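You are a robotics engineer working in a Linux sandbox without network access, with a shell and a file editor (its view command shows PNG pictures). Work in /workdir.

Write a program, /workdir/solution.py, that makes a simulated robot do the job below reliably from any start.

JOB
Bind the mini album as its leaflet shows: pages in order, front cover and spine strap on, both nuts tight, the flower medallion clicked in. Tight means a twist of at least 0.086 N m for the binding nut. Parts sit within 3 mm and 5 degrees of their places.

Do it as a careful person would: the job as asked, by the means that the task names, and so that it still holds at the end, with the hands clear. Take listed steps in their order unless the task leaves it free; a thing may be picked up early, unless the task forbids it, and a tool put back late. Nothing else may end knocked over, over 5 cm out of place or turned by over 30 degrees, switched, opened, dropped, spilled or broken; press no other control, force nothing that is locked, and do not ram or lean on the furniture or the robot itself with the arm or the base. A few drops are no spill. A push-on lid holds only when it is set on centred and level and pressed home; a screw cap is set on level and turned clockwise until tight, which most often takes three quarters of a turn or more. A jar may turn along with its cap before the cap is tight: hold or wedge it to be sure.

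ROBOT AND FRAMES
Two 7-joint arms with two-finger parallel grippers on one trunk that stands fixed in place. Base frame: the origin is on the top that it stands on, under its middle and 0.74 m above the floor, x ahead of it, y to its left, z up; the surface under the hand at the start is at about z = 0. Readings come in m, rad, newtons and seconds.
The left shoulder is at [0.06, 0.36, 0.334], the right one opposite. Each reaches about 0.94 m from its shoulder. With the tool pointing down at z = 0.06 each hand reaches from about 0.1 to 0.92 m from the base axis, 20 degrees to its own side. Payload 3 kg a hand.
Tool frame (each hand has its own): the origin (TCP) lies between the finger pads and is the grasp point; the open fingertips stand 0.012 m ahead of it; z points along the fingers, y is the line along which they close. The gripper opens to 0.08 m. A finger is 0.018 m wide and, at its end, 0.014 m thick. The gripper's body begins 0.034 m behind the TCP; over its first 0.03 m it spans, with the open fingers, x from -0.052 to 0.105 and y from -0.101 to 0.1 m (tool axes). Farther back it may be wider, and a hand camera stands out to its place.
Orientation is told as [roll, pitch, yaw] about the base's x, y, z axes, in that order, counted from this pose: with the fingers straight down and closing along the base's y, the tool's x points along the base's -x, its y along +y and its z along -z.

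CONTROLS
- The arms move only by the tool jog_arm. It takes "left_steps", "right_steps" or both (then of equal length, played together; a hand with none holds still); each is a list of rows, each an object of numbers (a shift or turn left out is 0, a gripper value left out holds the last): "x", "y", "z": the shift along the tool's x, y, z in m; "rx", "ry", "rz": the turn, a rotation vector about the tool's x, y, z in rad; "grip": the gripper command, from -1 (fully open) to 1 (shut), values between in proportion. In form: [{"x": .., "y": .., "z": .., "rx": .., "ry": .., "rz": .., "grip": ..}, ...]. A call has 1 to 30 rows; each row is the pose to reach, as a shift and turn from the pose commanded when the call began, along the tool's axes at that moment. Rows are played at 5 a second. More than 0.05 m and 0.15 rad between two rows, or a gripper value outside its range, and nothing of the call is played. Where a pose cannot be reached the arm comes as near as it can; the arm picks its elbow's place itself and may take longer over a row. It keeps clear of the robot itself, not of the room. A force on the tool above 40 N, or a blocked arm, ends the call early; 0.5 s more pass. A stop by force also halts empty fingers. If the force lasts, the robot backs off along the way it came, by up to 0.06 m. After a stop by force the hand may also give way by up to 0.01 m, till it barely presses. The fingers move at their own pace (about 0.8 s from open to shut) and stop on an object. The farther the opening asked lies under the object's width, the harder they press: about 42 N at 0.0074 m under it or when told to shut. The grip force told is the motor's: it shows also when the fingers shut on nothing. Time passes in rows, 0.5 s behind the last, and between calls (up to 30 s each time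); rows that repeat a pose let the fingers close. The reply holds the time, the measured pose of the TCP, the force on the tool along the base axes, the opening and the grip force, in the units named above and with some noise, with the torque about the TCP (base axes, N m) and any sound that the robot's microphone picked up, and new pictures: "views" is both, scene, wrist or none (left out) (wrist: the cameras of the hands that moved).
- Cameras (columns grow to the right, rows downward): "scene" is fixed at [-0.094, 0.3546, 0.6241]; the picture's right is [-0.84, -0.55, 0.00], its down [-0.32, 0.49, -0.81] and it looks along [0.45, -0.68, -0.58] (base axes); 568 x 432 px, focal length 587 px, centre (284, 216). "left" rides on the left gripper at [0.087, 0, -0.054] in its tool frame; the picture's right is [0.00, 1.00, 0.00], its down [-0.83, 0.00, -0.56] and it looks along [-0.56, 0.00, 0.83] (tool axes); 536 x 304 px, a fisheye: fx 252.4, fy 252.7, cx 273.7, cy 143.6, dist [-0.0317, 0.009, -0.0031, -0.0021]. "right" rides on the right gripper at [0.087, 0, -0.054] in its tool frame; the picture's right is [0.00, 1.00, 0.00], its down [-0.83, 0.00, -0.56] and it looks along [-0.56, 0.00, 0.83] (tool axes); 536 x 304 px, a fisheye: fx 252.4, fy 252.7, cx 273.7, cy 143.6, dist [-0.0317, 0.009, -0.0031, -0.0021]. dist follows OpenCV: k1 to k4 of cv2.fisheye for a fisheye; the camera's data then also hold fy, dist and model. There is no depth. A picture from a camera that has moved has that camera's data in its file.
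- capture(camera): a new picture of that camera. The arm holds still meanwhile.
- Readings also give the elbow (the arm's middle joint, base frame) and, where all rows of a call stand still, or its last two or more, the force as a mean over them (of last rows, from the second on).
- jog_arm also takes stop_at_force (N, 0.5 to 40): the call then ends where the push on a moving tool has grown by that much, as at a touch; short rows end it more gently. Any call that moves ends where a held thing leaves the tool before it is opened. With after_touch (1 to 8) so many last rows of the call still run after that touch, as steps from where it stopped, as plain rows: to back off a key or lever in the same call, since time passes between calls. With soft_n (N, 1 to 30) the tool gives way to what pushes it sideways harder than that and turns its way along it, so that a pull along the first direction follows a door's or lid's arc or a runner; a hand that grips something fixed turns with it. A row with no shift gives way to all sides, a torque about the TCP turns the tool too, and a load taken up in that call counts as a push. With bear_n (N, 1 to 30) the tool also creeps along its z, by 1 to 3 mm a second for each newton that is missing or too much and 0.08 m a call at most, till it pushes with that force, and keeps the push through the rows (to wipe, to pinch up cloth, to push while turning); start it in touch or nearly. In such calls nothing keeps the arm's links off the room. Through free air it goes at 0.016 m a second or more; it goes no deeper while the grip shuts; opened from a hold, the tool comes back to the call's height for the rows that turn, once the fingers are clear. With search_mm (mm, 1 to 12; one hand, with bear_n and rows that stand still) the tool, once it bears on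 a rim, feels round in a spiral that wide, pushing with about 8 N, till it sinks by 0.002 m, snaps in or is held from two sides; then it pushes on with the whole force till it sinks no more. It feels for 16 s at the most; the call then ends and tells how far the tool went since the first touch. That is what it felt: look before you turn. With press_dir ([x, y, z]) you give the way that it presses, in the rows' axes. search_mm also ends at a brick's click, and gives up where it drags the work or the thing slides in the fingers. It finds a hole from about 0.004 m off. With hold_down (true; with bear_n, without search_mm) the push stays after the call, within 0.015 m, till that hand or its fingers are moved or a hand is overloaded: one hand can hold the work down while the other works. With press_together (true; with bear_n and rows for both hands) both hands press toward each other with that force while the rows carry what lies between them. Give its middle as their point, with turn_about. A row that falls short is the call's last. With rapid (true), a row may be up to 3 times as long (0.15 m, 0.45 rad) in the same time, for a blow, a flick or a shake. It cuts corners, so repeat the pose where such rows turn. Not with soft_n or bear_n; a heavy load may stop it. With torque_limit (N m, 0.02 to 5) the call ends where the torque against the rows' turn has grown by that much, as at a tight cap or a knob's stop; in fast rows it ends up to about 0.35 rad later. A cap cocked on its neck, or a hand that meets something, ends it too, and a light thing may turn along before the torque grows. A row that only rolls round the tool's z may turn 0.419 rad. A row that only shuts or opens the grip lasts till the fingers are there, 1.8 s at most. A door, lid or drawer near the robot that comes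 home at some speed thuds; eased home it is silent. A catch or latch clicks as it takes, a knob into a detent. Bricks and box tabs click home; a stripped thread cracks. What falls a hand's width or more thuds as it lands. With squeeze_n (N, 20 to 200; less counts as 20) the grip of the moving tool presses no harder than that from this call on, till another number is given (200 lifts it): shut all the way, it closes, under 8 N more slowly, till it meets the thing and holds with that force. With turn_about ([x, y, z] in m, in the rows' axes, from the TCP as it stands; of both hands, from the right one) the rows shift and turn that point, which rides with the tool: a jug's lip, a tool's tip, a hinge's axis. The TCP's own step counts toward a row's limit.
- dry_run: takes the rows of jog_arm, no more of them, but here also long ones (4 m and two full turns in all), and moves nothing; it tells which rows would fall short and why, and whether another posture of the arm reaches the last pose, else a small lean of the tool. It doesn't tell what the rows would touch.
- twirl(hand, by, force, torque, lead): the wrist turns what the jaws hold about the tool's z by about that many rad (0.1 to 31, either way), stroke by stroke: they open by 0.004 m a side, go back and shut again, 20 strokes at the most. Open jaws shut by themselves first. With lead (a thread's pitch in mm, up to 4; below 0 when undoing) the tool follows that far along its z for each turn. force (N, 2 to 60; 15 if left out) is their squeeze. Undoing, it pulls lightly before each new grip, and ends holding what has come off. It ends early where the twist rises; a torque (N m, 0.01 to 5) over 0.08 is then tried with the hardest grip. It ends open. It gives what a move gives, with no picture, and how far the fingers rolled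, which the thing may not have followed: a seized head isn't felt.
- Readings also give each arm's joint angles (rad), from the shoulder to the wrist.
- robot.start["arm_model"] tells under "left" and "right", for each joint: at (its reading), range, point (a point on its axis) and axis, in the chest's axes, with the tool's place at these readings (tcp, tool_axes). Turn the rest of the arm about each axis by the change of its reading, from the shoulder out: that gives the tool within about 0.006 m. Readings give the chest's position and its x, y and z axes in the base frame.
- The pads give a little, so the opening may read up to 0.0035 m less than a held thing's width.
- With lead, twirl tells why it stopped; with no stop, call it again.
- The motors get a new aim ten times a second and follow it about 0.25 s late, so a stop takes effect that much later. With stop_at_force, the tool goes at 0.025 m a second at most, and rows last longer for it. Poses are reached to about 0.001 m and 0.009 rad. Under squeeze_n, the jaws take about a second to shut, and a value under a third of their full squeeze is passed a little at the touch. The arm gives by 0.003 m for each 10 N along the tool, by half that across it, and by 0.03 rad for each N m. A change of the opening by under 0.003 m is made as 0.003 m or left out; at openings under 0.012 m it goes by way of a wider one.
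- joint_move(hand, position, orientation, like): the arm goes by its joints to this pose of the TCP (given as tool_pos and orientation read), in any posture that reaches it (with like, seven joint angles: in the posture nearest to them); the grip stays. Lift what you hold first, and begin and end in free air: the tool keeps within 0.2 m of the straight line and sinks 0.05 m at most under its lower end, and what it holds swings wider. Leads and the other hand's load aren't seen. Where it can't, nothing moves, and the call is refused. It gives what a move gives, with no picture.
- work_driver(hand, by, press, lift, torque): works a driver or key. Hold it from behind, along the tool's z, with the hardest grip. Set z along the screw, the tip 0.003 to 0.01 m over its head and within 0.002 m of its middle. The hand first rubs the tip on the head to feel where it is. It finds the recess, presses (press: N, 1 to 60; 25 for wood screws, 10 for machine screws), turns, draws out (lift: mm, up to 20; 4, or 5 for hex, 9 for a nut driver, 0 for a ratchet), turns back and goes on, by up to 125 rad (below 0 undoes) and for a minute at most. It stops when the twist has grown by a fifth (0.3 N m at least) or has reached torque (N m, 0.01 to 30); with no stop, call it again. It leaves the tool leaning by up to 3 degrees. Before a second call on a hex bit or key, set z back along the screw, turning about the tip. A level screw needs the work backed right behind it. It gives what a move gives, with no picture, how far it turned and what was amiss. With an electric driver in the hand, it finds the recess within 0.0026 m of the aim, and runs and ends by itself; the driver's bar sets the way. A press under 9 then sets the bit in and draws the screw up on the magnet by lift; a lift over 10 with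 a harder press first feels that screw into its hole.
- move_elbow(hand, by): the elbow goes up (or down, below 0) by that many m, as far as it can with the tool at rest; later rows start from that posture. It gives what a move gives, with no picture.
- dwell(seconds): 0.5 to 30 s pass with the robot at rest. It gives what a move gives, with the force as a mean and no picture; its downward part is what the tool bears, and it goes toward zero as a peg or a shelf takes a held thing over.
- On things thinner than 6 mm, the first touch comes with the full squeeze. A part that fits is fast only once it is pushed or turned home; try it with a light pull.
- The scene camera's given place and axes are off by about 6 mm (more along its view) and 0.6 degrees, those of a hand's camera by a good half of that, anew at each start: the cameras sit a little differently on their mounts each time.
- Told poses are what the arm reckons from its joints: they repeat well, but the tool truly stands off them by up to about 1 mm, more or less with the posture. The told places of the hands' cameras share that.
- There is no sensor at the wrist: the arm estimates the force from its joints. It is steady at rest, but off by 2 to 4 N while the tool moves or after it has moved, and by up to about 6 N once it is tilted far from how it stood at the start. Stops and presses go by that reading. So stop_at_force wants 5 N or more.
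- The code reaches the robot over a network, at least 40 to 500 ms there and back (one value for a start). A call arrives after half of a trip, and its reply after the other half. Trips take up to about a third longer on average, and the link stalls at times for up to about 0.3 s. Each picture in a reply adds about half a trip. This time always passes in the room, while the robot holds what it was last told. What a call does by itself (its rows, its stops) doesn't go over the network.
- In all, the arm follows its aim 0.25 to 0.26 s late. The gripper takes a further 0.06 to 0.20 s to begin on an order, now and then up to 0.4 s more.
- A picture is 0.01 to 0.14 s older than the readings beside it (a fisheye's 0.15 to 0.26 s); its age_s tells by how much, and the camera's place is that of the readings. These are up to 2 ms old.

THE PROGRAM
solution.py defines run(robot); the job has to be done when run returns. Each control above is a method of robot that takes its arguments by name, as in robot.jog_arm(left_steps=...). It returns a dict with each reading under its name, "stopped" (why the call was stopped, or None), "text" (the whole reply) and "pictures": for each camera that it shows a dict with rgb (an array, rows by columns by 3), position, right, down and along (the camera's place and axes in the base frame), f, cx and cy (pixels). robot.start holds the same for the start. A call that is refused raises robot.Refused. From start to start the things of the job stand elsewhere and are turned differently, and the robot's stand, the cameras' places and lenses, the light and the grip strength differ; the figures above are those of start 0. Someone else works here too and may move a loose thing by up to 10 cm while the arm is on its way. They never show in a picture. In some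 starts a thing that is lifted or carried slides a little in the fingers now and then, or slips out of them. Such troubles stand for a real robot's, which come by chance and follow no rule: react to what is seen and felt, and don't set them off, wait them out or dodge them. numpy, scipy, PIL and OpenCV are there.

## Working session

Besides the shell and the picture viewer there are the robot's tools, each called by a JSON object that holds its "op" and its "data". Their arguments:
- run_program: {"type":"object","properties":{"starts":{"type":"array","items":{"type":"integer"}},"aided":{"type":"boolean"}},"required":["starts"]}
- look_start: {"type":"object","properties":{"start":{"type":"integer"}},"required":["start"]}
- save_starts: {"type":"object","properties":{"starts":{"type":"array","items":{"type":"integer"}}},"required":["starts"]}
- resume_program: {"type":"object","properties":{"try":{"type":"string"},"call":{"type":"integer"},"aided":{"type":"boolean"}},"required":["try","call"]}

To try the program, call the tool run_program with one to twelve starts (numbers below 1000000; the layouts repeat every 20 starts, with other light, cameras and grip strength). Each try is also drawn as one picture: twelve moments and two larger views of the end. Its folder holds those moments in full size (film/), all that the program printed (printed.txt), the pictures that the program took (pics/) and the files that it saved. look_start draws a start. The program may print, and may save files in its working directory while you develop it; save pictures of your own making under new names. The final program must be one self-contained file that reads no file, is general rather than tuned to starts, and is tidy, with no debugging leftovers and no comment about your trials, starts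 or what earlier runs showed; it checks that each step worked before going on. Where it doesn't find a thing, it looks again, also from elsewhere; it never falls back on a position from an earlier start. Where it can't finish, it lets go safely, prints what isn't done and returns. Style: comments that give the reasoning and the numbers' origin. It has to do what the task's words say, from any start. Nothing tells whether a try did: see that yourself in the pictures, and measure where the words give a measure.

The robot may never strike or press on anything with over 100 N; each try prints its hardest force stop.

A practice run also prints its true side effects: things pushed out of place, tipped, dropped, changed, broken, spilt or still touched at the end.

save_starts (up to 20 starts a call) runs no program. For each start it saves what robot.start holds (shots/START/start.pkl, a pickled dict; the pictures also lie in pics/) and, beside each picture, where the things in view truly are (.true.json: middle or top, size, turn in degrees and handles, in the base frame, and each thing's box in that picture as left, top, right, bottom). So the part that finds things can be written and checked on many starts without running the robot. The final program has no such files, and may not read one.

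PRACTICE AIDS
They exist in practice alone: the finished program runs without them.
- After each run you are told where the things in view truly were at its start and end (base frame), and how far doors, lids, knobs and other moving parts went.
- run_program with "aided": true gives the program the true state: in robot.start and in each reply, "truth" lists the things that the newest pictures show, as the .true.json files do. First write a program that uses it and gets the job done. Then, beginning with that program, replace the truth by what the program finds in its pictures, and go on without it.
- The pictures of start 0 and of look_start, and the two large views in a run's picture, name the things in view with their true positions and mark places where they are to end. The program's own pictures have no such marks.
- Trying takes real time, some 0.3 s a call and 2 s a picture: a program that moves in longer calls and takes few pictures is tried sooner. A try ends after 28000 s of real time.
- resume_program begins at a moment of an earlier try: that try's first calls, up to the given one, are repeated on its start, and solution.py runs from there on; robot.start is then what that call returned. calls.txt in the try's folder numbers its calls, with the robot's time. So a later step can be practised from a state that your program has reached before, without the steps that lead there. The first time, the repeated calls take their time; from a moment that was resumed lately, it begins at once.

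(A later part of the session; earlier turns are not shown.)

View /workdir/runs/038_start9/film.png

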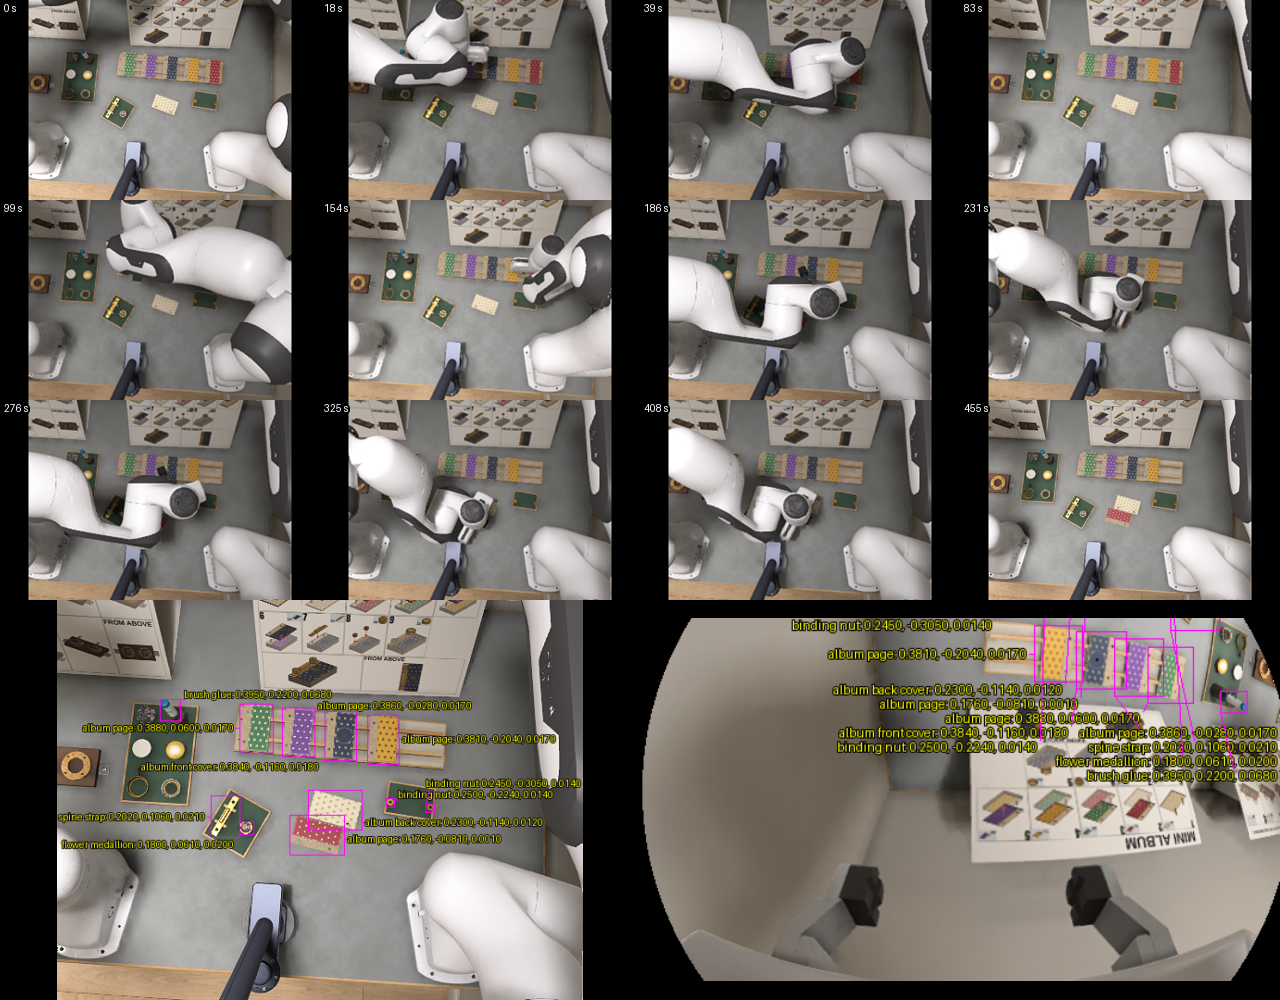

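```bash
cd /workdir; ls; wc -l s/*.py; cat s/a_head.py s/d_motion.py
```

```text
__pycache__
dev.py
lay.py
mk.sh
mount.pkl
mounts.pkl
pics
res.py
runs
s
s_old1
s_old2
shots
solution.py
src
start0
t1.py
t10.py
t11.py
t12.py
t13.py
t14.py
t15.py
t16.py
t17.py
t18.py
t19.py
t2.py
t20.py
t21.py
t22.py
t23.py
t24.py
t3.py
t4.py
t5.py
t6.py
t7.py
t8.py
t9.py
tools.py
v
   54 s/a_head.py
   49 s/b_view.py
  168 s/c_shapes.py
  161 s/c_tkit.py
  181 s/d_motion.py
   94 s/e_hand.py
  205 s/f_find.py
  398 s/g_job.py
   23 s/h_run.py
   87 s/y_debug.py
    0 s/z_0.py
   12 s/z_1.py
    8 s/z_2.py
   15 s/z_3.py
 1455 total
"""Bind the mini album: pages in the leaflet's order, front cover, strap, two nuts, medallion.

Lengths are metres, angles radians, all in the base frame unless said otherwise. A hand's pose is
[x, y, z, yaw, pitch, roll]; at yaw 0 the hand camera rides behind the fingers and looks along +x.
A positive pitch lifts the camera side. A part's pose is a 4 x 4 matrix.
"""
from contextlib import suppress
from dataclasses import dataclass
from itertools import chain, islice, product

import cv2
import numpy as np
from scipy.spatial.transform import Rotation

MM = 0.001


class Trouble(Exception):
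    """A step did not work out; the text says which."""


def frame(pose):
    """The 4 x 4 matrix of [x, y, z, yaw, pitch, roll]; angles left out are zero."""
    pose = np.r_[pose, np.zeros(6 - len(pose))]
    matrix = np.eye(4)
    matrix[:3, :3] = Rotation.from_euler("ZYX", pose[3:]).as_matrix()
    matrix[:3, 3] = pose[:3]
    return matrix


def pose_of(matrix):
    return np.r_[matrix[:3, 3], Rotation.from_matrix(matrix[:3, :3]).as_euler("ZYX")]


def apply(matrix, points):
    return np.asarray(points) @ matrix[:3, :3].T + matrix[:3, 3]


def wrap(angle):
    return (angle + np.pi) % (2 * np.pi) - np.pi


def at_height(pose, z):
    return np.r_[pose[:2], z, pose[3:]]


def turned(pose, angle):
    return pose + np.array([0, 0, 0, angle, 0, 0])


def gap(a, b):
    """Distance of two places as seen from above."""
    return float(np.hypot(a[0] - b[0], a[1] - b[1]))


# ---------------------------------------------------------------------------------------- arms

TOOL_AXES = np.diag([-1.0, 1.0, -1.0])  # the tool's axes at yaw = pitch = roll = 0
CARRY_Z = 0.065  # a held part clears the tallest kit part (0.035) and has little way to fall
HIGH_Z = 0.17  # fingertips clear the glue brush (0.122) of the kit next door
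TIPS = 0.012  # the fingertips stand this far ahead of the TCP
TOUCH = 8  # N; the force reading is off by up to 4 N in motion
# Lowest corners of the camera and of the gripper's body, from the robot's data sheet; the body's
# rounded front counts as 0.01 less.
BODY = np.array([[-0.105, 0, 0.042], [-0.05, 0.05, 0.04], [-0.05, -0.05, 0.04],
                 [0, 0.1, 0.034], [0, -0.1, 0.034], [0.042, 0, 0.034]])


class Arm:
    """One arm: its kinematics, routes that the robot has checked, and moves to given poses."""

    def __init__(self, robot, side):
        self.robot, self.side, self.reading = robot, side, robot.start
        model = robot.start["arm_model"][side]
        chest = np.array(robot.start["chest position"])
        self.zero, self.limits = np.array(model["at"]), np.array(model["range"])
        self.axes, self.pivots = np.array(model["axis"]), np.array(model["point"]) + chest
        self.tcp, self.tool = np.array(model["tcp"]) + chest, np.array(model["tool_axes"]).T
        self.base = self.pivots[0, :2]
        self.row = None  # frame of the leftmost card on the rails, once it has been seen
        self.pose = self.unwind(self.measured())  # the commanded pose, which rows start from

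    def read(self, name):
        return self.reading[f"{self.side}_{name}"]

    def measured(self):
        return np.r_[self.read("tool_pos"), self.read("orientation")[::-1]]

    def wrist_roll(self, pose):
        """Joint 7 for this pose, with the elbow upright and the tool about vertical."""
        away = pose[:2] - self.base
        return self.axes[0, 2] * (np.arctan2(away[1], away[0]) - pose[3])

    def unwind(self, pose):
        """The same pose with the one yaw, of those a full turn apart, that suits joint 7."""
        pose = np.array(pose, float)
        off = self.wrist_roll(pose) - self.limits[6].mean()
        pose[3] += self.axes[0, 2] * (off - wrap(off))
        return pose

    def forward(self, joints):
        """TCP, tool axes, and each joint's axis and pivot at these joint angles."""
        turns = Rotation.from_rotvec(self.axes * (joints - self.zero)[:, None]).as_matrix()
        turn, shift, axes, pivots = np.eye(3), np.zeros(3), [], []
        for axis, pivot, own in zip(self.axes, self.pivots, turns):
            axes.append(turn @ axis)
            pivots.append(turn @ pivot + shift)
            shift, turn = turn @ (pivot - own @ pivot) + shift, turn @ own
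        return turn @ self.tcp + shift, turn @ self.tool, np.array(axes), np.array(pivots)

    def at_ease(self, pose):
        """Whether the pose is reached with the elbow upright and no joint near its end.

        Near a joint's end the controller swings the elbow out, blind to the room.
        """
        roll = self.wrist_roll(pose)
        joints = np.array([roll + self.axes[0, 2] * pose[3], 0.3, 0, 2.0, 0, 1.0, roll])
        wanted, free = frame(pose)[:3, :3] @ TOOL_AXES, [0, 1, 3, 4, 5, 6]
        for _ in range(25):
            tcp, tool, axes, pivots = self.forward(joints)
            miss = np.r_[pose[:3] - tcp, Rotation.from_matrix(wanted @ tool.T).as_rotvec()]
            if np.linalg.norm(miss) < 2 * MM:
                room = np.minimum(joints - self.limits[:, 0], self.limits[:, 1] - joints)
                return room.min() > 0.05 and room[6] > 0.25 and joints[3] > 0.55
            jacobian = np.c_[np.cross(axes, tcp - pivots), axes].T[:, free]
            step = np.linalg.solve(jacobian.T @ jacobian + 1e-4 * np.eye(6), jacobian.T @ miss)
            joints[free] += step * min(1, 0.5 / np.abs(step).max())
        return False

    def has_room(self, pose):
        """Whether the hand keeps clear of the robot, of the posts' tips and of the tall things."""
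        body, wrist = apply(frame(pose), BODY), apply(frame(pose), [0, 0, 0.27])
        other = self.base * [1, -1]
        if gap(wrist, other) < 0.21 or gap(pose, (0, 0)) < 0.11 or body[:, 2].min() < 0.025:
            return False
        # The radii are those at which the robot refuses a move, plus 5 mm.
        for centre, radius in (((0, 0), 0.04), (self.base, 0.115), (other, 0.115)):
            if pose[2] < HIGH_Z and min(gap(point, centre) for point in body) < radius:
                return False
        if self.row is None:
            return True
        # The leaflet leans away from 0.074 beyond the cards' middles, by 27 degrees. The glue
        # brush stands from 0.1 left of the row.
        x, y, _ = apply(np.linalg.inv(self.row), body).T
        z = body[:, 2]
        return bool(np.all((x < 0.06 + 0.5 * z) & ((y < 0.085) | (x < 0.003) | (z > 0.135))))

    def can(self, first, *others):
        """Whether the hand can take the first pose, and go on from it to each of the others."""
        shift = self.unwind(first) - first
        return all(self.has_room(pose) and self.at_ease(pose + shift) for pose in (first, *others))

    def rows(self, poses):
        """Rows for jog_arm; a turn keeps growing beyond half a turn instead of flipping."""
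        axes = frame(self.pose)[:3, :3] @ TOOL_AXES
        rows, last = [], np.zeros(3)
        for pose in poses:
            turn = Rotation.from_matrix(axes.T @ frame(pose)[:3, :3] @ TOOL_AXES).as_rotvec()
            other = turn * (1 - 2 * np.pi / max(np.linalg.norm(turn), 1e-9))
            last = min(turn, other, key=lambda t: np.linalg.norm(t - last))
            values = np.r_[axes.T @ (pose[:3] - self.pose[:3]), last]
            rows.append(dict(zip(("x", "y", "z", "rx", "ry", "rz"), map(float, values))))
        return rows

    def clear(self, poses):
        """The robot's own word on whether it can follow these poses without meeting itself."""
        try:
            reply = self.robot.dry_run(**{self.side + "_steps": self.rows(poses)})
        except self.robot.Refused:
            return False
        return "fall short" not in reply["text"]

    def ways(self, start, goal, z):
        """Ways from pose to pose: up to z, across and down; they differ in where the hand turns."""
        a, b = at_height(start, max(start[2], z)), at_height(goal, max(goal[2], z))
        radius = min(0.33, gap(a, self.base), gap(b, self.base))
        # The hand is 0.2 m wide, so it turns on the half of the way that is farther from the
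        # leaflets, which stand beyond the pages.
        late = a[0] > b[0]
        for begin, end, bulge in ((0.5, 1, 0), (0.25, 0.75, 0), (0.5, 0.75, 0.06), (0.25, 0.5, 0.06)):
            if not late:
                begin, end = 1 - end, 1 - begin
            way = [a]
            for part in (0.25, 0.5, 0.75, 1):
                place = a[:3] + part * (b[:3] - a[:3])
                room = max(0, 0.27 - place[0])  # bulge away from the mast, never up to the pages
                place[0] += min(bulge, room) * (part < 1)
                away = place[:2] - self.base
                place[:2] = self.base + away * max(1, radius / np.linalg.norm(away))
                share = np.clip((part - begin) / (end - begin), 0, 1)
                way.append(np.r_[place, a[3:] + share * (b[3:] - a[3:])])
            yield way + [goal]

    def jog(self, poses, grips=None, **options):
        """Play up to 30 poses; returns whether the last one was commanded without a stop."""
        rows = self.rows(poses)
        for row, opening in zip(rows, grips or []):
            if opening is not None:
                row["grip"] = float(np.clip(1 - 2 * opening / 0.08, -1, 1))
        try:
            self.reading = self.robot.jog_arm(**{self.side + "_steps": rows}, **options)
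        except self.robot.Refused as refusal:
            raise Trouble(f"the robot refuses a move: {refusal}") from refusal
        # A press may leave the tool some millimetres short of its aim, but never sideways.
        done = not self.reading["stopped"] and gap(self.measured(), poses[-1]) < 6 * MM
        done = done and abs(self.measured()[2] - poses[-1][2]) < 15 * MM
        if done:
            self.pose = np.array(poses[-1], float)
        else:
            self.pose = self.unwind(self.measured())
        return done

    def move(self, *goals, step=0.04, opening=None, **options):
        """Straight moves through the goals, in rows of at most `step` and 0.13 rad."""
        poses, last = [], self.pose
        for goal in goals:
            change = np.array(goal) - last
            count = int(np.ceil(max(np.linalg.norm(change[:3]) / step, np.linalg.norm(change[3:]) / 0.13)))
            poses += [last + change * (i + 1) / count for i in range(count)]
            last = np.array(goal, float)
        poses.append(last)
        return all(self.jog(poses[i:i + 30], [opening], **options) for i in range(0, len(poses), 30))

    def travel(self, goal, opening=None):
        """Go to a pose by a checked route; returns whether the hand got there."""
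        low = np.clip(max(self.pose[2], goal[2]), CARRY_Z, HIGH_Z)
        ways = (way for z in (low, HIGH_Z) for way in self.ways(self.pose, self.unwind(goal), z))
        way = next((way for way in ways if self.can(*way[:0:-1]) and self.clear(way)), None)
        return way is not None and self.move(*way, opening=opening)

    def park(self):
        """Out of the other arm's way: high up, straight ahead of the own shoulder."""
        home = np.r_[0.40, self.base[1], 0.50, 0, 0, 0]
        return np.linalg.norm(self.pose - home) < 0.01 or self.travel(home)
```

```bash
cd /workdir; cat s/e_hand.py s/c_tkit.py
```

```text
class Hand(Arm):
    """An arm with its camera and gripper."""

    def __init__(self, robot, side):
        super().__init__(robot, side)
        self.mount = np.zeros(6)  # the camera's error on its mount; see calibrate
        self.load = None  # the part in the fingers
        self.held = None  # its pose in the hand's frame
        self.origin = None  # and where it was taken from

    def look(self):
        # A picture is up to 0.26 s old, so the arm has to be at rest for a moment first.
        self.reading = self.robot.dwell(seconds=0.5)
        return View(self.robot.capture(camera=self.side)["pictures"][self.side], self.measured(), self.mount)

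    def calibrate(self, sightings):
        """Find the mount at which each card stays in one place, level and at its known height.

        `sightings` maps a card to a list of (view, pose).
        """
        cards = [(frame(np.r_[pose_of(seen[0][1])[:2], part.rest, pose_of(seen[0][1])[3]]),
                  [view for view, _ in seen], [part.shape.matches(view, pose) for view, pose in seen])
                 for part, seen in sightings.items()]
        views = {view for _, seen_in, _ in cards for view in seen_in}

        def residuals(x):
            for view in views:
                view.remount(x[:6])
            return np.concatenate([misfit(seen_in, found, pose @ frame(change))
                                   for (pose, seen_in, found), change in zip(cards, x[6:].reshape(-1, 4))])

        # The data sheet puts the mount's error at some 4 mm and 6 mrad.
        self.mount = solve(residuals, [0.004] * 3 + [0.006] * 3 + [0.02, 0.02, 0.0001, 0.1] * len(cards))[:6]

    def approach(self, goal, *lifts):
        """Come down in steps to the last of these heights over the goal.

        Joint friction leaves the hand up to 0.7 mm off, much the same while it keeps moving one
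        way, so each step makes up for the error of the one before.
        """
        bias = np.zeros(6)
        for lift in lifts:
            aim = self.unwind(at_height(goal, goal[2] + lift))
            if not self.move(aim - bias, step=0.015, stop_at_force=TOUCH):
                raise Trouble("the hand met something on its way down")
            bias += wrap(self.measured() - aim)
        return self.unwind(goal) - bias

    def rise(self, z=CARRY_Z):
        if self.pose[2] < z:
            self.move(at_height(self.pose, min(z, self.pose[2] + 0.012)), step=0.004)
            self.move(at_height(self.pose, z), step=0.02)

    def shut(self, squeeze):
        """Close the fingers; returns their opening."""
        self.jog([self.pose] * 4, [0], squeeze_n=squeeze)
        return self.read("opening")

    def open(self, width):
        self.jog([self.pose] * 2, [width])
        self.load = None

    def grips(self, part):
        """Whether the opening suits this part; the pads give by 1 to 3.5 mm."""
        return abs(self.read("opening") + MM - part.width) < 0.003

    def see_load(self, view, state="carried"):
        """Measure the part in the fingers anew; returns its pose.

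        The camera tells a small part's direction well and its distance poorly, so `state` says
        how it can have moved: "taken" (sideways on its support), "carried" (down) or "pushed"
        (up, or for the strap: tipped by a post).
        """
        part = self.load
        if not self.grips(part):
            raise Trouble(f"the {part.name} has slipped out of the fingers")
        tips = (0, 0.07, -0.07, 0.16, -0.16, 0.3, -0.3)
        if part in CARDS:
            spread, moves = [0.005, 0.002, 0.004, 0.05, 0.1, 0.02], [(z, tip) for tip in tips for z in (0, -0.003, 0.003)]
        elif state == "taken":
            spread, moves = [0.002, 0.002] + [FIXED] * 4, [(0, 0)]
        elif state == "pushed" and part is STRAP:
            spread, moves = [FIXED] * 4 + [0.1, FIXED], [(0, tip) for tip in tips]
        else:
            spread, moves = [FIXED, FIXED, 0.003] + [FIXED] * 3, [(z * MM, 0) for z in (0, -2.5, 2.5, -5, 5)]
        last = view.hand @ self.held
        shape = IN_HAND.get(part, part.shape)
        pose, share = shape.best_fit([view], [last @ frame([0, 0, z, 0, tip]) for z, tip in moves], spread)
        if share < 0.4:
            return last
        self.held = np.linalg.inv(view.hand) @ pose
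        return pose

# ----------------------------------------------------------------------------------------- kit
# Sizes and colours were measured on the kit. A card's frame has x along its length and y toward
# its spine; every part's origin lies in the middle of its top face.

POSTS = np.array([[32, 21, 0], [-32, 21, 0]]) * MM  # on the back cover; also the cards' holes
POST_TIP = 0.024
SOCKET = np.array([0, -8, 0]) * MM  # the medallion's hole in the front cover
# Log ratios of red to green and of green to blue, with the grey top as neutral.
TINTS = {"red": (0.76, -0.06), "green": (-0.32, 0.28), "yellow": (0.24, 0.76),
         "purple": (0.32, -0.47), "navy": (-0.11, -0.22)}


def box(x, y0, y1, band=0):
    """Points of a rectangle, in mm; with `band`, of a strip that wide around it instead."""
    grid = np.mgrid[-x - band:x + band + 0.1, y0 - band:y1 + band + 0.1].reshape(2, -1).T
    outside = np.maximum(np.abs(grid[:, 0]) - x, np.maximum(y0 - grid[:, 1], grid[:, 1] - y1))
    return grid[outside > 1.5] if band else grid


def ring(inner, outer):
    grid = np.mgrid[-outer:outer + 0.1:0.5, -outer:outer + 0.1:0.5].reshape(2, -1).T
    return grid[(np.hypot(*grid.T) >= inner) & (np.hypot(*grid.T) <= outer)]


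@dataclass(eq=False)
class Part:
    name: str
    width: float  # between the fingers
    thickness: float
    rest: float  # height of its top where the kit presents it
    seat: float  # and in the finished album
    period: float  # the turn after which it looks the same; 0 if it is round
    shape: Shape  # for measuring it
    template: list  # for finding it: (cue, weight, points in mm)
    least: float  # merit (template score plus share of matched features) that tells it from other things

    @property
    def opening(self):
        """Of the fingers as they go round it: 7 mm to spare on each side."""
        return self.width + 0.014


def card(name, colour, motif, phase, thickness, seat):
    """A page or cover, printed with a staggered 12.5 mm lattice of light (+1) or dark motifs."""
    grid = np.array([(12.5 * row, 6.25 * (row % 2) + 12.5 * column)
                     for row in range(-3, 4) for column in range(-3, 3)]) + phase
    grid = grid[(grid[:, 1] > -23) & (grid[:, 1] < (8 if colour else 19))]
    if colour == "navy":  # no motifs in the medallion's ring
        grid = grid[np.hypot(grid[:, 0], grid[:, 1] + 8) > 21]
    spots = [(x, y, 3.2, motif, 1) for x, y in grid]
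    # Edges and holes have depth, which shifts them in a slanted view; they count little.
    edges = outline(50, 29, 5, 3, 0.03)
    template = [("dots", 0.5 * motif, grid), ("dots", -0.5 * motif, np.r_[grid + [6, 0], grid - [6, 0]])]
    if colour:  # the colour ends at the plain spine; the card waits on rails 0.016 high
        spots += [(x, 21, 2.8, -1, 0.03) for x in (-32, 32)]
        edges += line((-50, 12.5), (50, 12.5), 4, (0, 1), 0.03)
        template += [(colour, 0.7, box(48, -27, 10)), (colour, -0.7, box(50, -29, 12.5, 8))]
    else:
        template += [("pale", 0.6, box(46, -25, 25, 3.5)), ("pale", -0.6, box(50, -29, 29, 6))]
    rest = 0.016 + thickness if colour else seat
    return Part(name, 0.058, thickness, rest, seat, 2 * np.pi, Shape(spots, edges), template, 1.55)


BACK = card("back cover", None, -1, (0.4, 4.0), 0.0027, 0.0027)
CARDS = [  # in the order of the leaflet's steps 2 to 6
    card("red page", "red", 1, (0.55, -0.3), 0.0024, 0.0051),
    card("green page", "green", 1, (-0.9, -0.3), 0.0024, 0.0075),
    card("yellow page", "yellow", -1, (-0.9, -0.3), 0.0024, 0.0099),
    card("purple page", "purple", 1, (0.55, -0.3), 0.0024, 0.0123),
    card("front cover", "navy", 1, (-0.9, -0.3), 0.003, 0.0153)]
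FRONT = CARDS[-1]
STRAP = Part("spine strap", 0.008, 0.002, 0.018, 0.0173, np.pi,
             Shape([(x, 0, 3, -1, 1) for x in (-32, 32)], outline(45, 6.5, 8, 1, 0.3)),
             [("brass", 0.7, box(43, -5, 5)), ("brass", -0.8, box(45, -6.5, 6.5, 6)),
              ("dark", 0.5, np.r_[ring(0, 1.5) + [32, 0], ring(0, 1.5) - [32, 0]])], 1.6)
NUT = Part("binding nut", 0.016, 0.012, 0.020, 0.0293, 0,
           Shape([(0, 0, 2.6, -1, 1)], circle(0, 0, 7.7, 12, 0.2, z=-1)),  # its top is chamfered
           [("brass", 0.7, ring(3.5, 7)), ("brass", -0.8, ring(11, 14)), ("dark", 0.5, ring(0, 1.5))], 1.7)
MEDALLION = Part("flower medallion", 0.026, 0.0106, 0.0236, 0.0236, 0,  # its top is the rim's
                 GlassFace([], circle(0, 0, 10.8, 32)),
                 [("gilt", 0.8, ring(11, 14)), ("gilt", -0.8, ring(0, 7)), ("gilt", -0.2, ring(17, 20)),
                  ("face", 0.6, ring(0, 7)), ("face", -0.4, ring(11.5, 14))], 1.3)

# What shows clearly of a part between the fingers, where that is not all of its top.
IN_HAND = {NUT: Shape([(0, 0, 2.6, -1, 1)], circle(0, 0, 2.6, 8, 0.1)),
           STRAP: Shape([], line((-45, -6), (-45, 6), 6, (1, 0)) + circle(-32, 0, 3, 8, 0.5)
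                        + line((-44, 6.5), (-22, 6.5), 2, (0, 1)) + line((-44, -6.5), (-22, -6.5), 2, (0, 1)))}


def cues(view, middle, half, z, cell):
    """Maps of what tells parts apart, seen from above on the plane at height z."""
    xs, ys = (np.arange(m - h, m + h, cell) for m, h in zip(middle, half))
    points = np.dstack([*np.meshgrid(xs, ys, indexing="ij"), np.full((len(xs), len(ys)), z)])
    shades, seen = view.sample(points)

    def blur(image, size):
        return cv2.GaussianBlur(image, (0, 0), size * MM / cell)

    def ramp(value, span):
        return np.clip(value / span, 0, 1)

    light, tint = shades.mean(2), -np.diff(shades, axis=2)
    red, yellow = tint[..., 0], tint[..., 1]
    smooth, dots = blur(tint, 2), blur(light, 1.5) - blur(light, 4.5)
    maps = {name: np.exp(-((smooth - colour) ** 2).sum(2) / (0.45 * np.hypot(*colour)) ** 2)
            for name, colour in TINTS.items()}
    maps["dots"] = np.clip(dots / (2.5 * blur(np.abs(dots), 10) + 0.01), -1, 1)
    maps["pale"] = ramp(light - blur(light, 25) + yellow, 0.25)
    # Brass is yellow, or white where it mirrors a lamp.
    glare = ramp(light - blur(light, 12) - 0.1, 0.15) * ramp(0.2 - np.abs(red), 0.1)
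    maps["brass"] = np.maximum(ramp(yellow - 0.22, 0.25) * (red > -0.05), glare)
    maps["gilt"] = ramp(yellow - 0.1, 0.4)
    maps["dark"] = np.clip((blur(light, 3.5) - blur(light, 1)) / 0.2, -1, 1)
    maps["face"] = ramp(red - np.abs(yellow - 0.05) + 0.1, 0.15)  # pink flowers on grey
    return points, {name: (image * seen).astype(np.float32) for name, image in maps.items()}


def sweep(view, part, middle, half, z):
    """Level poses at which the part's template suits the picture: (score, pose), best first."""
    cell = 2 if part.width > 0.03 else 1  # mm
    points, maps = cues(view, middle, half, z, cell * MM)
    size = int(max(np.abs(spots).max() for _, _, spots in part.template) * 1.2 / cell) + 2
    peaks = []
    for yaw in np.arange(0, max(part.period, 0.01), 0.04 * cell):
        kernels = {cue: np.zeros((2 * size + 1, 2 * size + 1), np.float32) for cue, _, _ in part.template}
        for cue, weight, spots in part.template:
            cells = np.round(spots @ frame([0, 0, 0, yaw])[:2, :2].T / cell).astype(int) + size
            np.add.at(kernels[cue], tuple(cells.T), weight / len(spots))
        score = sum(cv2.filter2D(maps[cue], -1, kernel, borderType=cv2.BORDER_CONSTANT)
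                    for cue, kernel in kernels.items())
        tops = np.argwhere((score == cv2.dilate(score, np.ones((5, 5)))) & (score > part.least - 1))
        peaks += [(score[i, j], np.r_[points[i, j], yaw]) for i, j in tops]
    kept = []
    for score, pose in sorted(peaks, key=lambda peak: -peak[0])[:300]:
        if all(gap(pose, other) > 8 * MM or abs(wrap(pose[3] - other[3])) > 0.4 for _, other in kept):
            kept.append((score, pose))
    return [(score, frame(pose)) for score, pose in kept[:4] if score > kept[0][0] - 0.4]


def posts_stand(view, pose):
    """Whether the back cover's posts are on the side where this pose puts them."""
    def contrast(feet):
        shafts = apply(pose, feet[:, None] + np.outer(np.linspace(0.003, 0.019, 9), [0, 0, 1]))
        shades = view.sample(shafts)[0]
        return np.mean(shades[..., 0] - 2 * shades[..., 2])  # darker and yellower than the card
    return contrast(POSTS) > contrast(-POSTS)


def locate(view, part, middle, half, z, allowance=0):
    """Where the part may lie within `half` of `middle`: (merit, pose), best first."""
    # Only a card is large enough to show its height in one picture, and the medallion its tilt.
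    rise, tilt = (0.004, 0.05) if part.width > 0.03 else (FIXED, 0.3 if part is MEDALLION else FIXED)
    spread = [0.005, 0.005, rise, 0.1 if part.period else FIXED, tilt, tilt]
    found = []
    for score, guess in sweep(view, part, middle, half, z):
        pose, share = part.shape.fit([view], guess, spread)
        merit = score + share + allowance
        if share > 0.4 and merit > part.least and (part is not BACK or posts_stand(view, pose)):
            found.append((merit, pose))
    return sorted(found, key=lambda lead: -lead[0])
```

```bash
cd /workdir; cat s/g_job.py s/h_run.py
```

```text
# ----------------------------------------------------------------------------------------- job

PAGE_GRIP = -0.004  # between the rails (0.018 from a card's middle), a little away from the brush
# How far the fingertips reach under a part's top; for a page it is 5 mm. They end 3.5 mm over a
# nut's foot, and over the plate of the strap, which is held by its ridge.
DEPTH = {FRONT: 0.0046, NUT: 0.0085, MEDALLION: 0.0055, STRAP: -0.0012}
PLAY = {NUT: 0.0047, MEDALLION: 0.001}  # how far over its seat a part stands before it is fastened
SHOULDER = 0.0173  # where a post's thin thread ends on its 4 mm shank
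# A hole finds its rounded post from 1.4 mm off. After a miss the aim goes round at that distance.
HOPS = np.array([(0, 0), (0, 1), (-1, -0.5), (1, -0.5), (0, -1.4), (1.3, 0.8), (-1.3, 0.8)]) * 1.1 * MM
ALL_ROUND = np.arange(24) * np.pi / 12
# The fingers straddle the strap within 0.62 rad; beyond that they would meet its ridge.
SECTOR = 0.5
CREEP = 0.25  # how far the album may creep round under a nut's strokes before it is set straight
NUT_TURNS = (-SECTOR - CREEP, SECTOR + CREEP)
NUT_OPEN = 0.024
TURN_Z = 0.034  # the TCP while a nut is turned: fingertips 5 mm over the strap
PITCH = 0.0008  # of the thread; a nut meets the strap after PLAY / PITCH = 5.9 turns
NEARLY_DOWN, PAST_TIGHT = 5.5, 7.7  # turns


def pinches(x, y, tips, yaws):
    """Poses of a hand whose fingertips end at this point. Leaning helps close to the robot."""
    # A pitched finger reaches lower with the corner of its 18 mm wide end.
    return [frame([x, y, tips + TIPS * np.cos(pitch) + 0.009 * abs(np.sin(pitch)), yaw, pitch])
            for pitch in (0, -0.25, 0.3, -0.35, 0.55) for yaw in yaws]


def grasps(part):
    """Poses of the hand in the frame of a part that it holds."""
    return pinches(PAGE_GRIP * (part in CARDS), 0, -DEPTH.get(part, 0.005), (0, np.pi) if part.period else ALL_ROUND)


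class Job(Lookout):
    """The steps of the job."""

    # ----- what is in reach

    def place_of(self, part, album):
        spot = {STRAP: POSTS.mean(0), MEDALLION: SOCKET, NUT: POSTS[self.bound % 2]}.get(part, np.zeros(3))
        return album @ frame([*spot[:2], part.seat])

    def in_place(self, part, pose):
        """Whether a part sits on the album. One that lies beside the posts is over 8 mm off."""
        place = self.place_of(part, self.album)
        return (apart(pose, place) < 0.007 and tilt_of(pose) < 0.13
                and -0.0017 < pose[2, 3] - part.seat < PLAY.get(part, 0) + 0.0017)

    def seats(self, part, album, held):
        """Poses of a hand that holds the part as `held` and has it in its place on the album."""
        hands = [self.place_of(part, album) @ frame([0, 0, 0, yaw]) @ np.linalg.inv(held)
                 for yaw in np.arange(0, 6.2, part.period or np.pi / 12)]
        if part is MEDALLION:  # the fingers close along the spine, clear of the strap
            hands = [pose for pose in hands if abs(np.sin(turn_between(album, pose))) > 0.9]
        return [pose_of(pose) for pose in hands]

    def plainest(self, pose, choice):
        """All pairs of a hand and a grasp on a thing at this pose, the least leaning first."""
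        def cost(option):
            hand, grasp = option
            yaw, pitch, roll = np.abs(pose_of(pose @ grasp)[3:])
            return 2 * roll + pitch + 1.5 * abs(pose_of(grasp)[4]) + 0.05 * yaw + 0.1 * (hand is self.right)

        return sorted(product(self.hands, choice), key=cost)

    def option(self, part, pose, album):
        """A hand and grasp that take the part at this pose and bring it to the album, or None."""
        for hand, grasp in self.plainest(pose, grasps(part)):
            goal = pose_of(pose @ grasp)
            if hand.can(goal, hover(goal)) and any(map(hand.can, self.seats(part, album, np.linalg.inv(grasp)))):
                return hand, grasp
        return None

    def upright(self, spot, album, turns=()):
        """A hand and its pose upright over a spot of the album, from which it can make these turns."""
        for hand, grasp in self.plainest(album, [frame([*spot[:2], TURN_Z, yaw]) for yaw in (0, np.pi)]):
            pose = hand.unwind(pose_of(album @ grasp))
            if hand.can(pose, *(turned(pose, turn) for turn in turns)):
                return hand, pose
        raise Trouble("no hand reaches the album where it lies")

    def workable(self, album):
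        """Whether the steps that are left can be done with the album at this pose."""
        try:
            self.upright(SOCKET, album)
            for post in POSTS[self.bound:]:
                self.upright(post, album, NUT_TURNS)
        except Trouble:
            return False
        return all(self.option(card, lead, album) for card in CARDS for lead in self.leads.get(card, [])[:1])

    def make_room(self):
        """If the album lies too close to the robot, slide it to the nearest good place."""
        start = pose_of(self.album)[:4]

        def effort(move):
            # A board reaches up to 0.06 from the part on it; the album measures 0.1 by 0.058.
            boards = np.vstack([apply(np.linalg.inv(frame(start + share * move)), self.boards) for share in (0.5, 1)])
            room = np.linalg.norm(np.maximum(np.abs(boards[:, :2]) - [0.05, 0.029], 0), axis=1)
            return np.hypot(*move[:2]) + 0.08 * abs(move[3]) + 2 * np.maximum(0.06 - room, 0).sum()

        if self.workable(self.album):
            return
        steps = np.linspace(-0.14, 0.14, 15)
        margins = np.array([(1, 1, 0, 1), (1, -1, 0, -1), (-1, 1, 0, -1), (-1, -1, 0, 1)]) * [0.006, 0.006, 0, 0.06]
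        for move in sorted(np.array(list(product(steps, steps, [0], np.linspace(-0.9, 0.9, 5)))), key=effort):
            if all(self.workable(frame(start + move + margin)) for margin in margins):
                self.slide(frame(start + move))
                return

    def slide(self, goal):
        """Slide the album over the top, by a post that carries no loose nut."""
        covered = self.top is FRONT
        yaws = ALL_ROUND[np.abs(np.sin(ALL_ROUND)) < 0.3] if covered else ALL_ROUND  # across the strap
        tips = max(self.top.seat, 0.008) + 0.0035  # 1.5 mm over the strap, and over the nut board
        choice = [grasp for k, post in enumerate(POSTS) if not (covered and k == self.bound)
                  for grasp in pinches(*post[:2], tips, yaws)]

        def move(grasp):
            return wrap(pose_of(goal @ grasp) - pose_of(self.album @ grasp))

        for hand, grasp in self.plainest(self.album, choice):
            start = pose_of(self.album @ grasp)
            if hand.can(start, hover(start), start + move(grasp)):
                break
        else:
            raise Trouble("no hand reaches a post of the album")
        self.go(hand, hover(start), NUT_OPEN)
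        self.see_album(hand.look())
        start = hand.approach(pose_of(self.album @ grasp), 0.02, 0.008, 0)
        hand.shut(200)
        hand.move(start + move(grasp), step=0.006, stop_at_force=2 * TOUCH)
        self.album = level(frame(hand.pose) @ np.linalg.inv(grasp), 0)
        hand.open(NUT_OPEN)
        hand.rise()
        self.see_album(hand.look())

    # ----- picking up

    def close_in(self, part, lead):
        """Follow a lead till the part is measured: hand, grasp and pose, or None."""
        for _ in range(4):
            option = self.option(part, lead, self.album)
            if option is None:
                return None
            hand, grasp = option
            sightings = self.sightings(hand, hover(pose_of(lead @ grasp)), part, lead)
            view, pose = next(sightings, (None, None))
            if pose is None:
                return None
            if part is STRAP and self.in_place(part, pose):
                return hand, grasp, pose
            if part in CARDS:  # large enough to show its height and tilt in one picture
                pose = level(pose, pose[2, 3]) if tilt_of(pose) < 0.03 else pose
            elif apart(pose, lead) < 0.02:
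                pose = self.measure(part, [(view, pose), *islice(sightings, 1)])
            if pose is None:
                return None
            last, lead = lead, pose
            change = Rotation.from_matrix((np.linalg.inv(last) @ pose)[:3, :3]).magnitude()
            if apart(pose, last) < 0.015 and change < 0.2 and hand.can(pose_of(pose @ grasp)):
                return hand, grasp, pose
        return None

    def find(self, part):
        """Hand, grasp and pose for the part, wherever it lies now."""
        leads = self.leads.setdefault(part, [])
        near = (leads[0] if leads else self.album)[:2, 3]
        while leads:
            found = self.close_in(part, leads[0])
            if found:
                leads[0] = found[2]
                return found
            leads.pop(0)
        for lead in self.search(part, near):
            found = self.close_in(part, lead)
            if found:
                leads.insert(0, found[2])
                return found
        raise Trouble(f"the {part.name} is not to be found")

    def pick(self, part, hand, grasp, pose):
        goal = pose_of(pose @ grasp)
        tips = [[x, y * (part.opening / 2 + 0.014), -TIPS] for x in (-0.009, 0.009) for y in (-1, 1)]
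        goal[2] += max(0, 0.0003 - apply(frame(goal), tips)[:, 2].min())  # they stay off the table
        self.go(hand, hover(goal))
        # A touch in the last 4 mm is the ground that a fallen part lies on; the grip will tell.
        hand.move(hand.approach(goal, 0.02, 0.01, 0.004), step=0.002, stop_at_force=TOUCH)
        hand.shut(20)
        if not hand.grips(part):
            hand.open(part.opening)
            raise Trouble(f"the fingers missed the {part.name}")
        self.leads[part].pop(0)
        hand.load, hand.held, hand.origin = part, np.linalg.inv(frame(hand.measured())) @ pose, pose
        if part is STRAP:  # the pads square it up
            hand.held = hand.held @ frame([0, 0, 0, -pose_of(hand.held)[3]])
        hand.see_load(hand.look(), "taken")
        hand.rise()

    def let_go(self, hand, z):
        """Open the fingers, and note that their load should now lie under them at height z."""
        part = hand.load
        self.leads[part].insert(0, level(frame(hand.measured()) @ hand.held, z))
        hand.open(part.opening)
        hand.rise()

    def free_hands(self):
        """Put a held part back where it was, and lift the open fingers clear."""
        for hand in self.hands:
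            if hand.load is None:
                hand.open(max(hand.read("opening"), NUT_OPEN))
            hand.rise()
            if hand.load and hand.grips(hand.load):
                goal = pose_of(hand.origin @ np.linalg.inv(hand.held))
                hand.travel(hover(goal))
                hand.move(at_height(hand.pose, goal[2] + MM), step=0.004, stop_at_force=TOUCH)
            if hand.load:
                self.let_go(hand, hand.origin[2, 3] if hand.grips(hand.load) else hand.load.thickness)

    def put_in(self, part, place, fasten=None):
        """Go on from wherever the part is till it is seen in its place, then fasten it."""
        for attempt in range(7):
            try:
                if attempt:  # whatever went wrong may have moved the album
                    self.free_hands()
                    self.search_album()
                self.make_room()
                hand, grasp, pose = self.find(part)
                if not self.in_place(part, pose):
                    self.pick(part, hand, grasp, pose)
                    place(hand)
                    hand, grasp, pose = self.find(part)
                if not self.in_place(part, pose):
                    raise Trouble(f"the {part.name} lies beside its place")
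                if fasten:
                    fasten(pose)
                self.leads[part].pop(0)
                return
            except Trouble as trouble:
                print("A step did not work out:", trouble)
        raise Trouble("seven attempts have failed")

    # ----- setting down

    def aim(self, hand):
        """The pose at which the hand has its load in place, with the least turn from here."""
        poses = [pose for pose in self.seats(hand.load, self.album, hand.held) if hand.can(pose)]
        if not poses:
            raise Trouble(f"the {hand.side} hand does not reach the album")
        return min(poses, key=lambda pose: abs(hand.unwind(pose)[3] - hand.pose[3]))

    def insert(self, hand, entry, depth, is_in):
        """Lower the load till it has entered its place.

        Its top is at `entry` when it meets the album, and is lowered by `depth` from there.
        `is_in` judges its pose after that.
        """
        part = hand.load
        hand.see_load(self.find_album(hand, self.aim(hand)[3]))
        self.go(hand, at_height(self.aim(hand), CARRY_Z))
        lift = entry - part.seat
        hand.approach(self.aim(hand), lift + 0.016)
        hand.see_load(hand.look())
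        for hop in HOPS:
            goal = hand.approach(self.aim(hand) + np.r_[hop, np.zeros(4)], lift + 0.01, lift + 0.006, lift + 0.002)
            hand.move(at_height(goal, goal[2] + lift - depth), step=0.0012, stop_at_force=TOUCH)
            if is_in(hand.see_load(hand.look(), "pushed")):
                return
            hand.rise(goal[2] + lift + 0.01)
        raise Trouble(f"the {part.name} does not go into its place")

    def thread(self, hand):
        """Lower a card or the strap on to both posts and let it drop the last millimetres."""
        part = hand.load
        holes = POSTS - (part is STRAP) * POSTS.mean(0) - [0, 0, part.thickness]

        def height(pose):
            return apply(pose, holes)[:, 2].max()

        self.insert(hand, POST_TIP + part.thickness, 0.005, lambda pose: height(pose) < POST_TIP - 0.0025)
        for _ in range(4):
            # A hole that is off by over 0.8 mm catches on the shoulder. Circling inward from the
            # thread's play of 1.3 mm draws the light album to the middle of the holes.
            seat = self.aim(hand)
            middle = at_height(hand.pose, seat[2] + SHOULDER + 0.002 + part.thickness - part.seat)
            circles = [middle + np.r_[np.cos(k * np.pi / 4), np.sin(k * np.pi / 4), np.zeros(4)] * radius
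                       for k, radius in enumerate(np.linspace(0.002, 0.0006, 24))]
            hand.jog([middle] + circles + [middle], stop_at_force=TOUCH)
            # The fingertips stop 0.9 mm over the stack, which they would drag, and the nut board.
            lowest = max(seat[2], max(part.seat - part.thickness, 0.008) + 0.0009 + TIPS)
            hand.move(at_height(middle, lowest), step=0.0012, stop_at_force=TOUCH)
            if height(hand.see_load(hand.look(), "pushed")) < SHOULDER - 0.0005:
                self.let_go(hand, part.seat)
                return
        raise Trouble(f"the {part.name} sticks on the posts")

    def stack(self, card):
        def note(pose):
            self.album, self.top = level(pose, 0), card
        self.put_in(card, self.thread, note)

    def start_nut(self, hand):
        standing = NUT.seat + PLAY[NUT]
        self.insert(hand, POST_TIP + NUT.thickness, 0.003, lambda pose: pose[2, 3] < standing + MM)
        self.let_go(hand, standing)

    def start_medallion(self, hand):
        standing = MEDALLION.seat + PLAY[MEDALLION]
        self.insert(hand, MEDALLION.seat + 0.0025, 0.0025, lambda pose: pose[2, 3] < standing + 0.0009)
        self.let_go(hand, standing)

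    # ----- fastening

    @staticmethod
    def stroke(hand, middle, half, step):
        """Take a new grip on the nut and turn it clockwise from `half` before to `half` after the
        middle pose, bearing on it. Returns the push at the end."""
        free = at_height(hand.pose, middle[2])
        back = list(np.linspace(free, turned(middle, half), 4))
        # The arm gives 1 mm for 2.4 N here, so 6 mm make 14 N; the pads hold about 21 N.
        pressed = at_height(middle, middle[2] - 0.006)
        turns = [turned(pressed, turn) for turn in np.linspace(half, -half, round(2 * half / step) + 1)]
        grips = [None, NUT_OPEN, None, None, None, 0]
        if not hand.jog([free] + back + back[-1:] + turns, grips, squeeze_n=200) or not hand.grips(NUT):
            raise Trouble("the fingers lost the nut")
        return hand.read("contact_force")[2]

    def see_swing(self, view):
        """How far the album has turned about the nut in the fingers, by its navy cover."""
        turns = np.arange(-1.4, 0.7, 0.01)
        pivot = frame([*view.hand[:2, 3], FRONT.seat, pose_of(self.album)[3]])
        score = 0
        for sign, points in ((1, box(50, -29, 12.5)), (-1, box(50, -29, 12.5, 10))):
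            points = np.c_[points * MM, np.zeros(len(points))] - POSTS[self.bound]
            shades, seen = view.sample(np.array([apply(pivot @ frame([0, 0, 0, turn]), points) for turn in turns]))
            score += sign * (np.clip(shades[..., 2] - shades[..., 1], 0, 0.2) * seen).sum(1)
        return turns[score.argmax()]

    def turn_nut(self, turns):
        """Work the nut on from so many turns, till it is tight or the album has crept too far.

        There is no room for the other hand to hold the album, so the push on the nut holds it, and
        also gauges the twist: the album only turns along at 0.016 N m for each newton of push.
        With 7 N or more that is over 0.11 N m, against the 0.086 N m asked for. Should the album
        be wedged, the pads slip instead, at over 0.12 N m. Returns the new count of turns.
        """
        post = POSTS[self.bound]
        hand, over = self.upright(post, self.album, NUT_TURNS)
        self.find_album(hand, over[3])
        hand, over = self.upright(post, self.album, NUT_TURNS)
        self.go(hand, at_height(over, CARRY_Z), NUT_OPEN)
        over = hand.approach(over, 0.015, 0.006, 0)
        unloaded, swing, crept, proofs = hand.read("contact_force")[2], 0, 0, 0
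        while turns < PAST_TIGHT and abs(crept) < CREEP:
            # Short, slow strokes at the end keep the album from swinging far.
            half, step = (SECTOR, 0.25) if turns < NEARLY_DOWN else (0.3, 0.1)
            push = self.stroke(hand, turned(over, swing), half, step) - unloaded
            turns += half / np.pi
            swing = self.see_swing(hand.look())
            if half == SECTOR:
                crept = swing
            elif swing < crept - 0.2:  # the picture tells it to 0.05 rad
                # Without the push, the tight nut carries the album back to where it lay.
                free = at_height(hand.pose, hand.measured()[2] + 0.0005)
                hand.move(free, turned(free, -swing))
                swing = crept = self.see_swing(hand.look())
                proofs += push > 7
                turns = PAST_TIGHT if proofs == 3 else turns
        hand.jog([at_height(hand.pose, hand.measured()[2] + 0.0005)] * 2, [None, NUT_OPEN])
        hand.rise()
        self.album = self.album @ frame([*post, swing]) @ frame(-post)
        return turns

    def screw(self, pose):
        """Run the nut down from where it stands and tighten it."""
        sunk = NUT.seat + PLAY[NUT] - pose[2, 3]
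        home, turns = self.album, self.turn_nut(sunk / PITCH if sunk > MM else 0)  # under 1 mm is not sure
        while turns < PAST_TIGHT:
            self.slide(home)
            turns = self.turn_nut(turns)
        found = self.close_in(NUT, self.place_of(NUT, self.album))
        if found and found[2][2, 3] > NUT.seat + 0.0015:
            raise Trouble("the nut has not gone down to the strap")
        self.bound += 1

    def click(self, pose):
        """Press the medallion home with the fingertips; the pads would slip at the 22 N it takes."""
        hand, over = self.upright(SOCKET, self.album)
        over = np.r_[pose[:2, 3], MEDALLION.seat + TIPS, over[3:]]
        self.go(hand, hover(over), 0.004)
        over = hand.approach(over, 0.015, 0.008)
        hand.move(at_height(over, over[2] - 0.012), step=0.001, stop_at_force=32)
        heard = "snap" in hand.reading["text"]
        hand.rise()
        if not heard:
            raise Trouble("the medallion did not click")


def run(robot):
    job = Job(robot)
    steps = [("finding the kit", job.survey, ()),
             *((card.name, job.stack, (card,)) for card in CARDS),
             (STRAP.name, job.put_in, (STRAP, job.thread)),
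             ("first nut", job.put_in, (NUT, job.start_nut, job.screw)),
             ("second nut", job.put_in, (NUT, job.start_nut, job.screw)),
             (MEDALLION.name, job.put_in, (MEDALLION, job.start_medallion, job.click))]
    try:
        while steps:
            _, step, arguments = steps[0]
            step(*arguments)
            steps.pop(0)
        print("The album is bound.")
    except Trouble as trouble:
        print(f"Giving up, as {trouble}. Not done:", ", ".join(name for name, _, _ in steps))
    with suppress(Trouble):
        job.free_hands()
    for hand in job.hands:
        with suppress(Trouble):
            hand.park()
```

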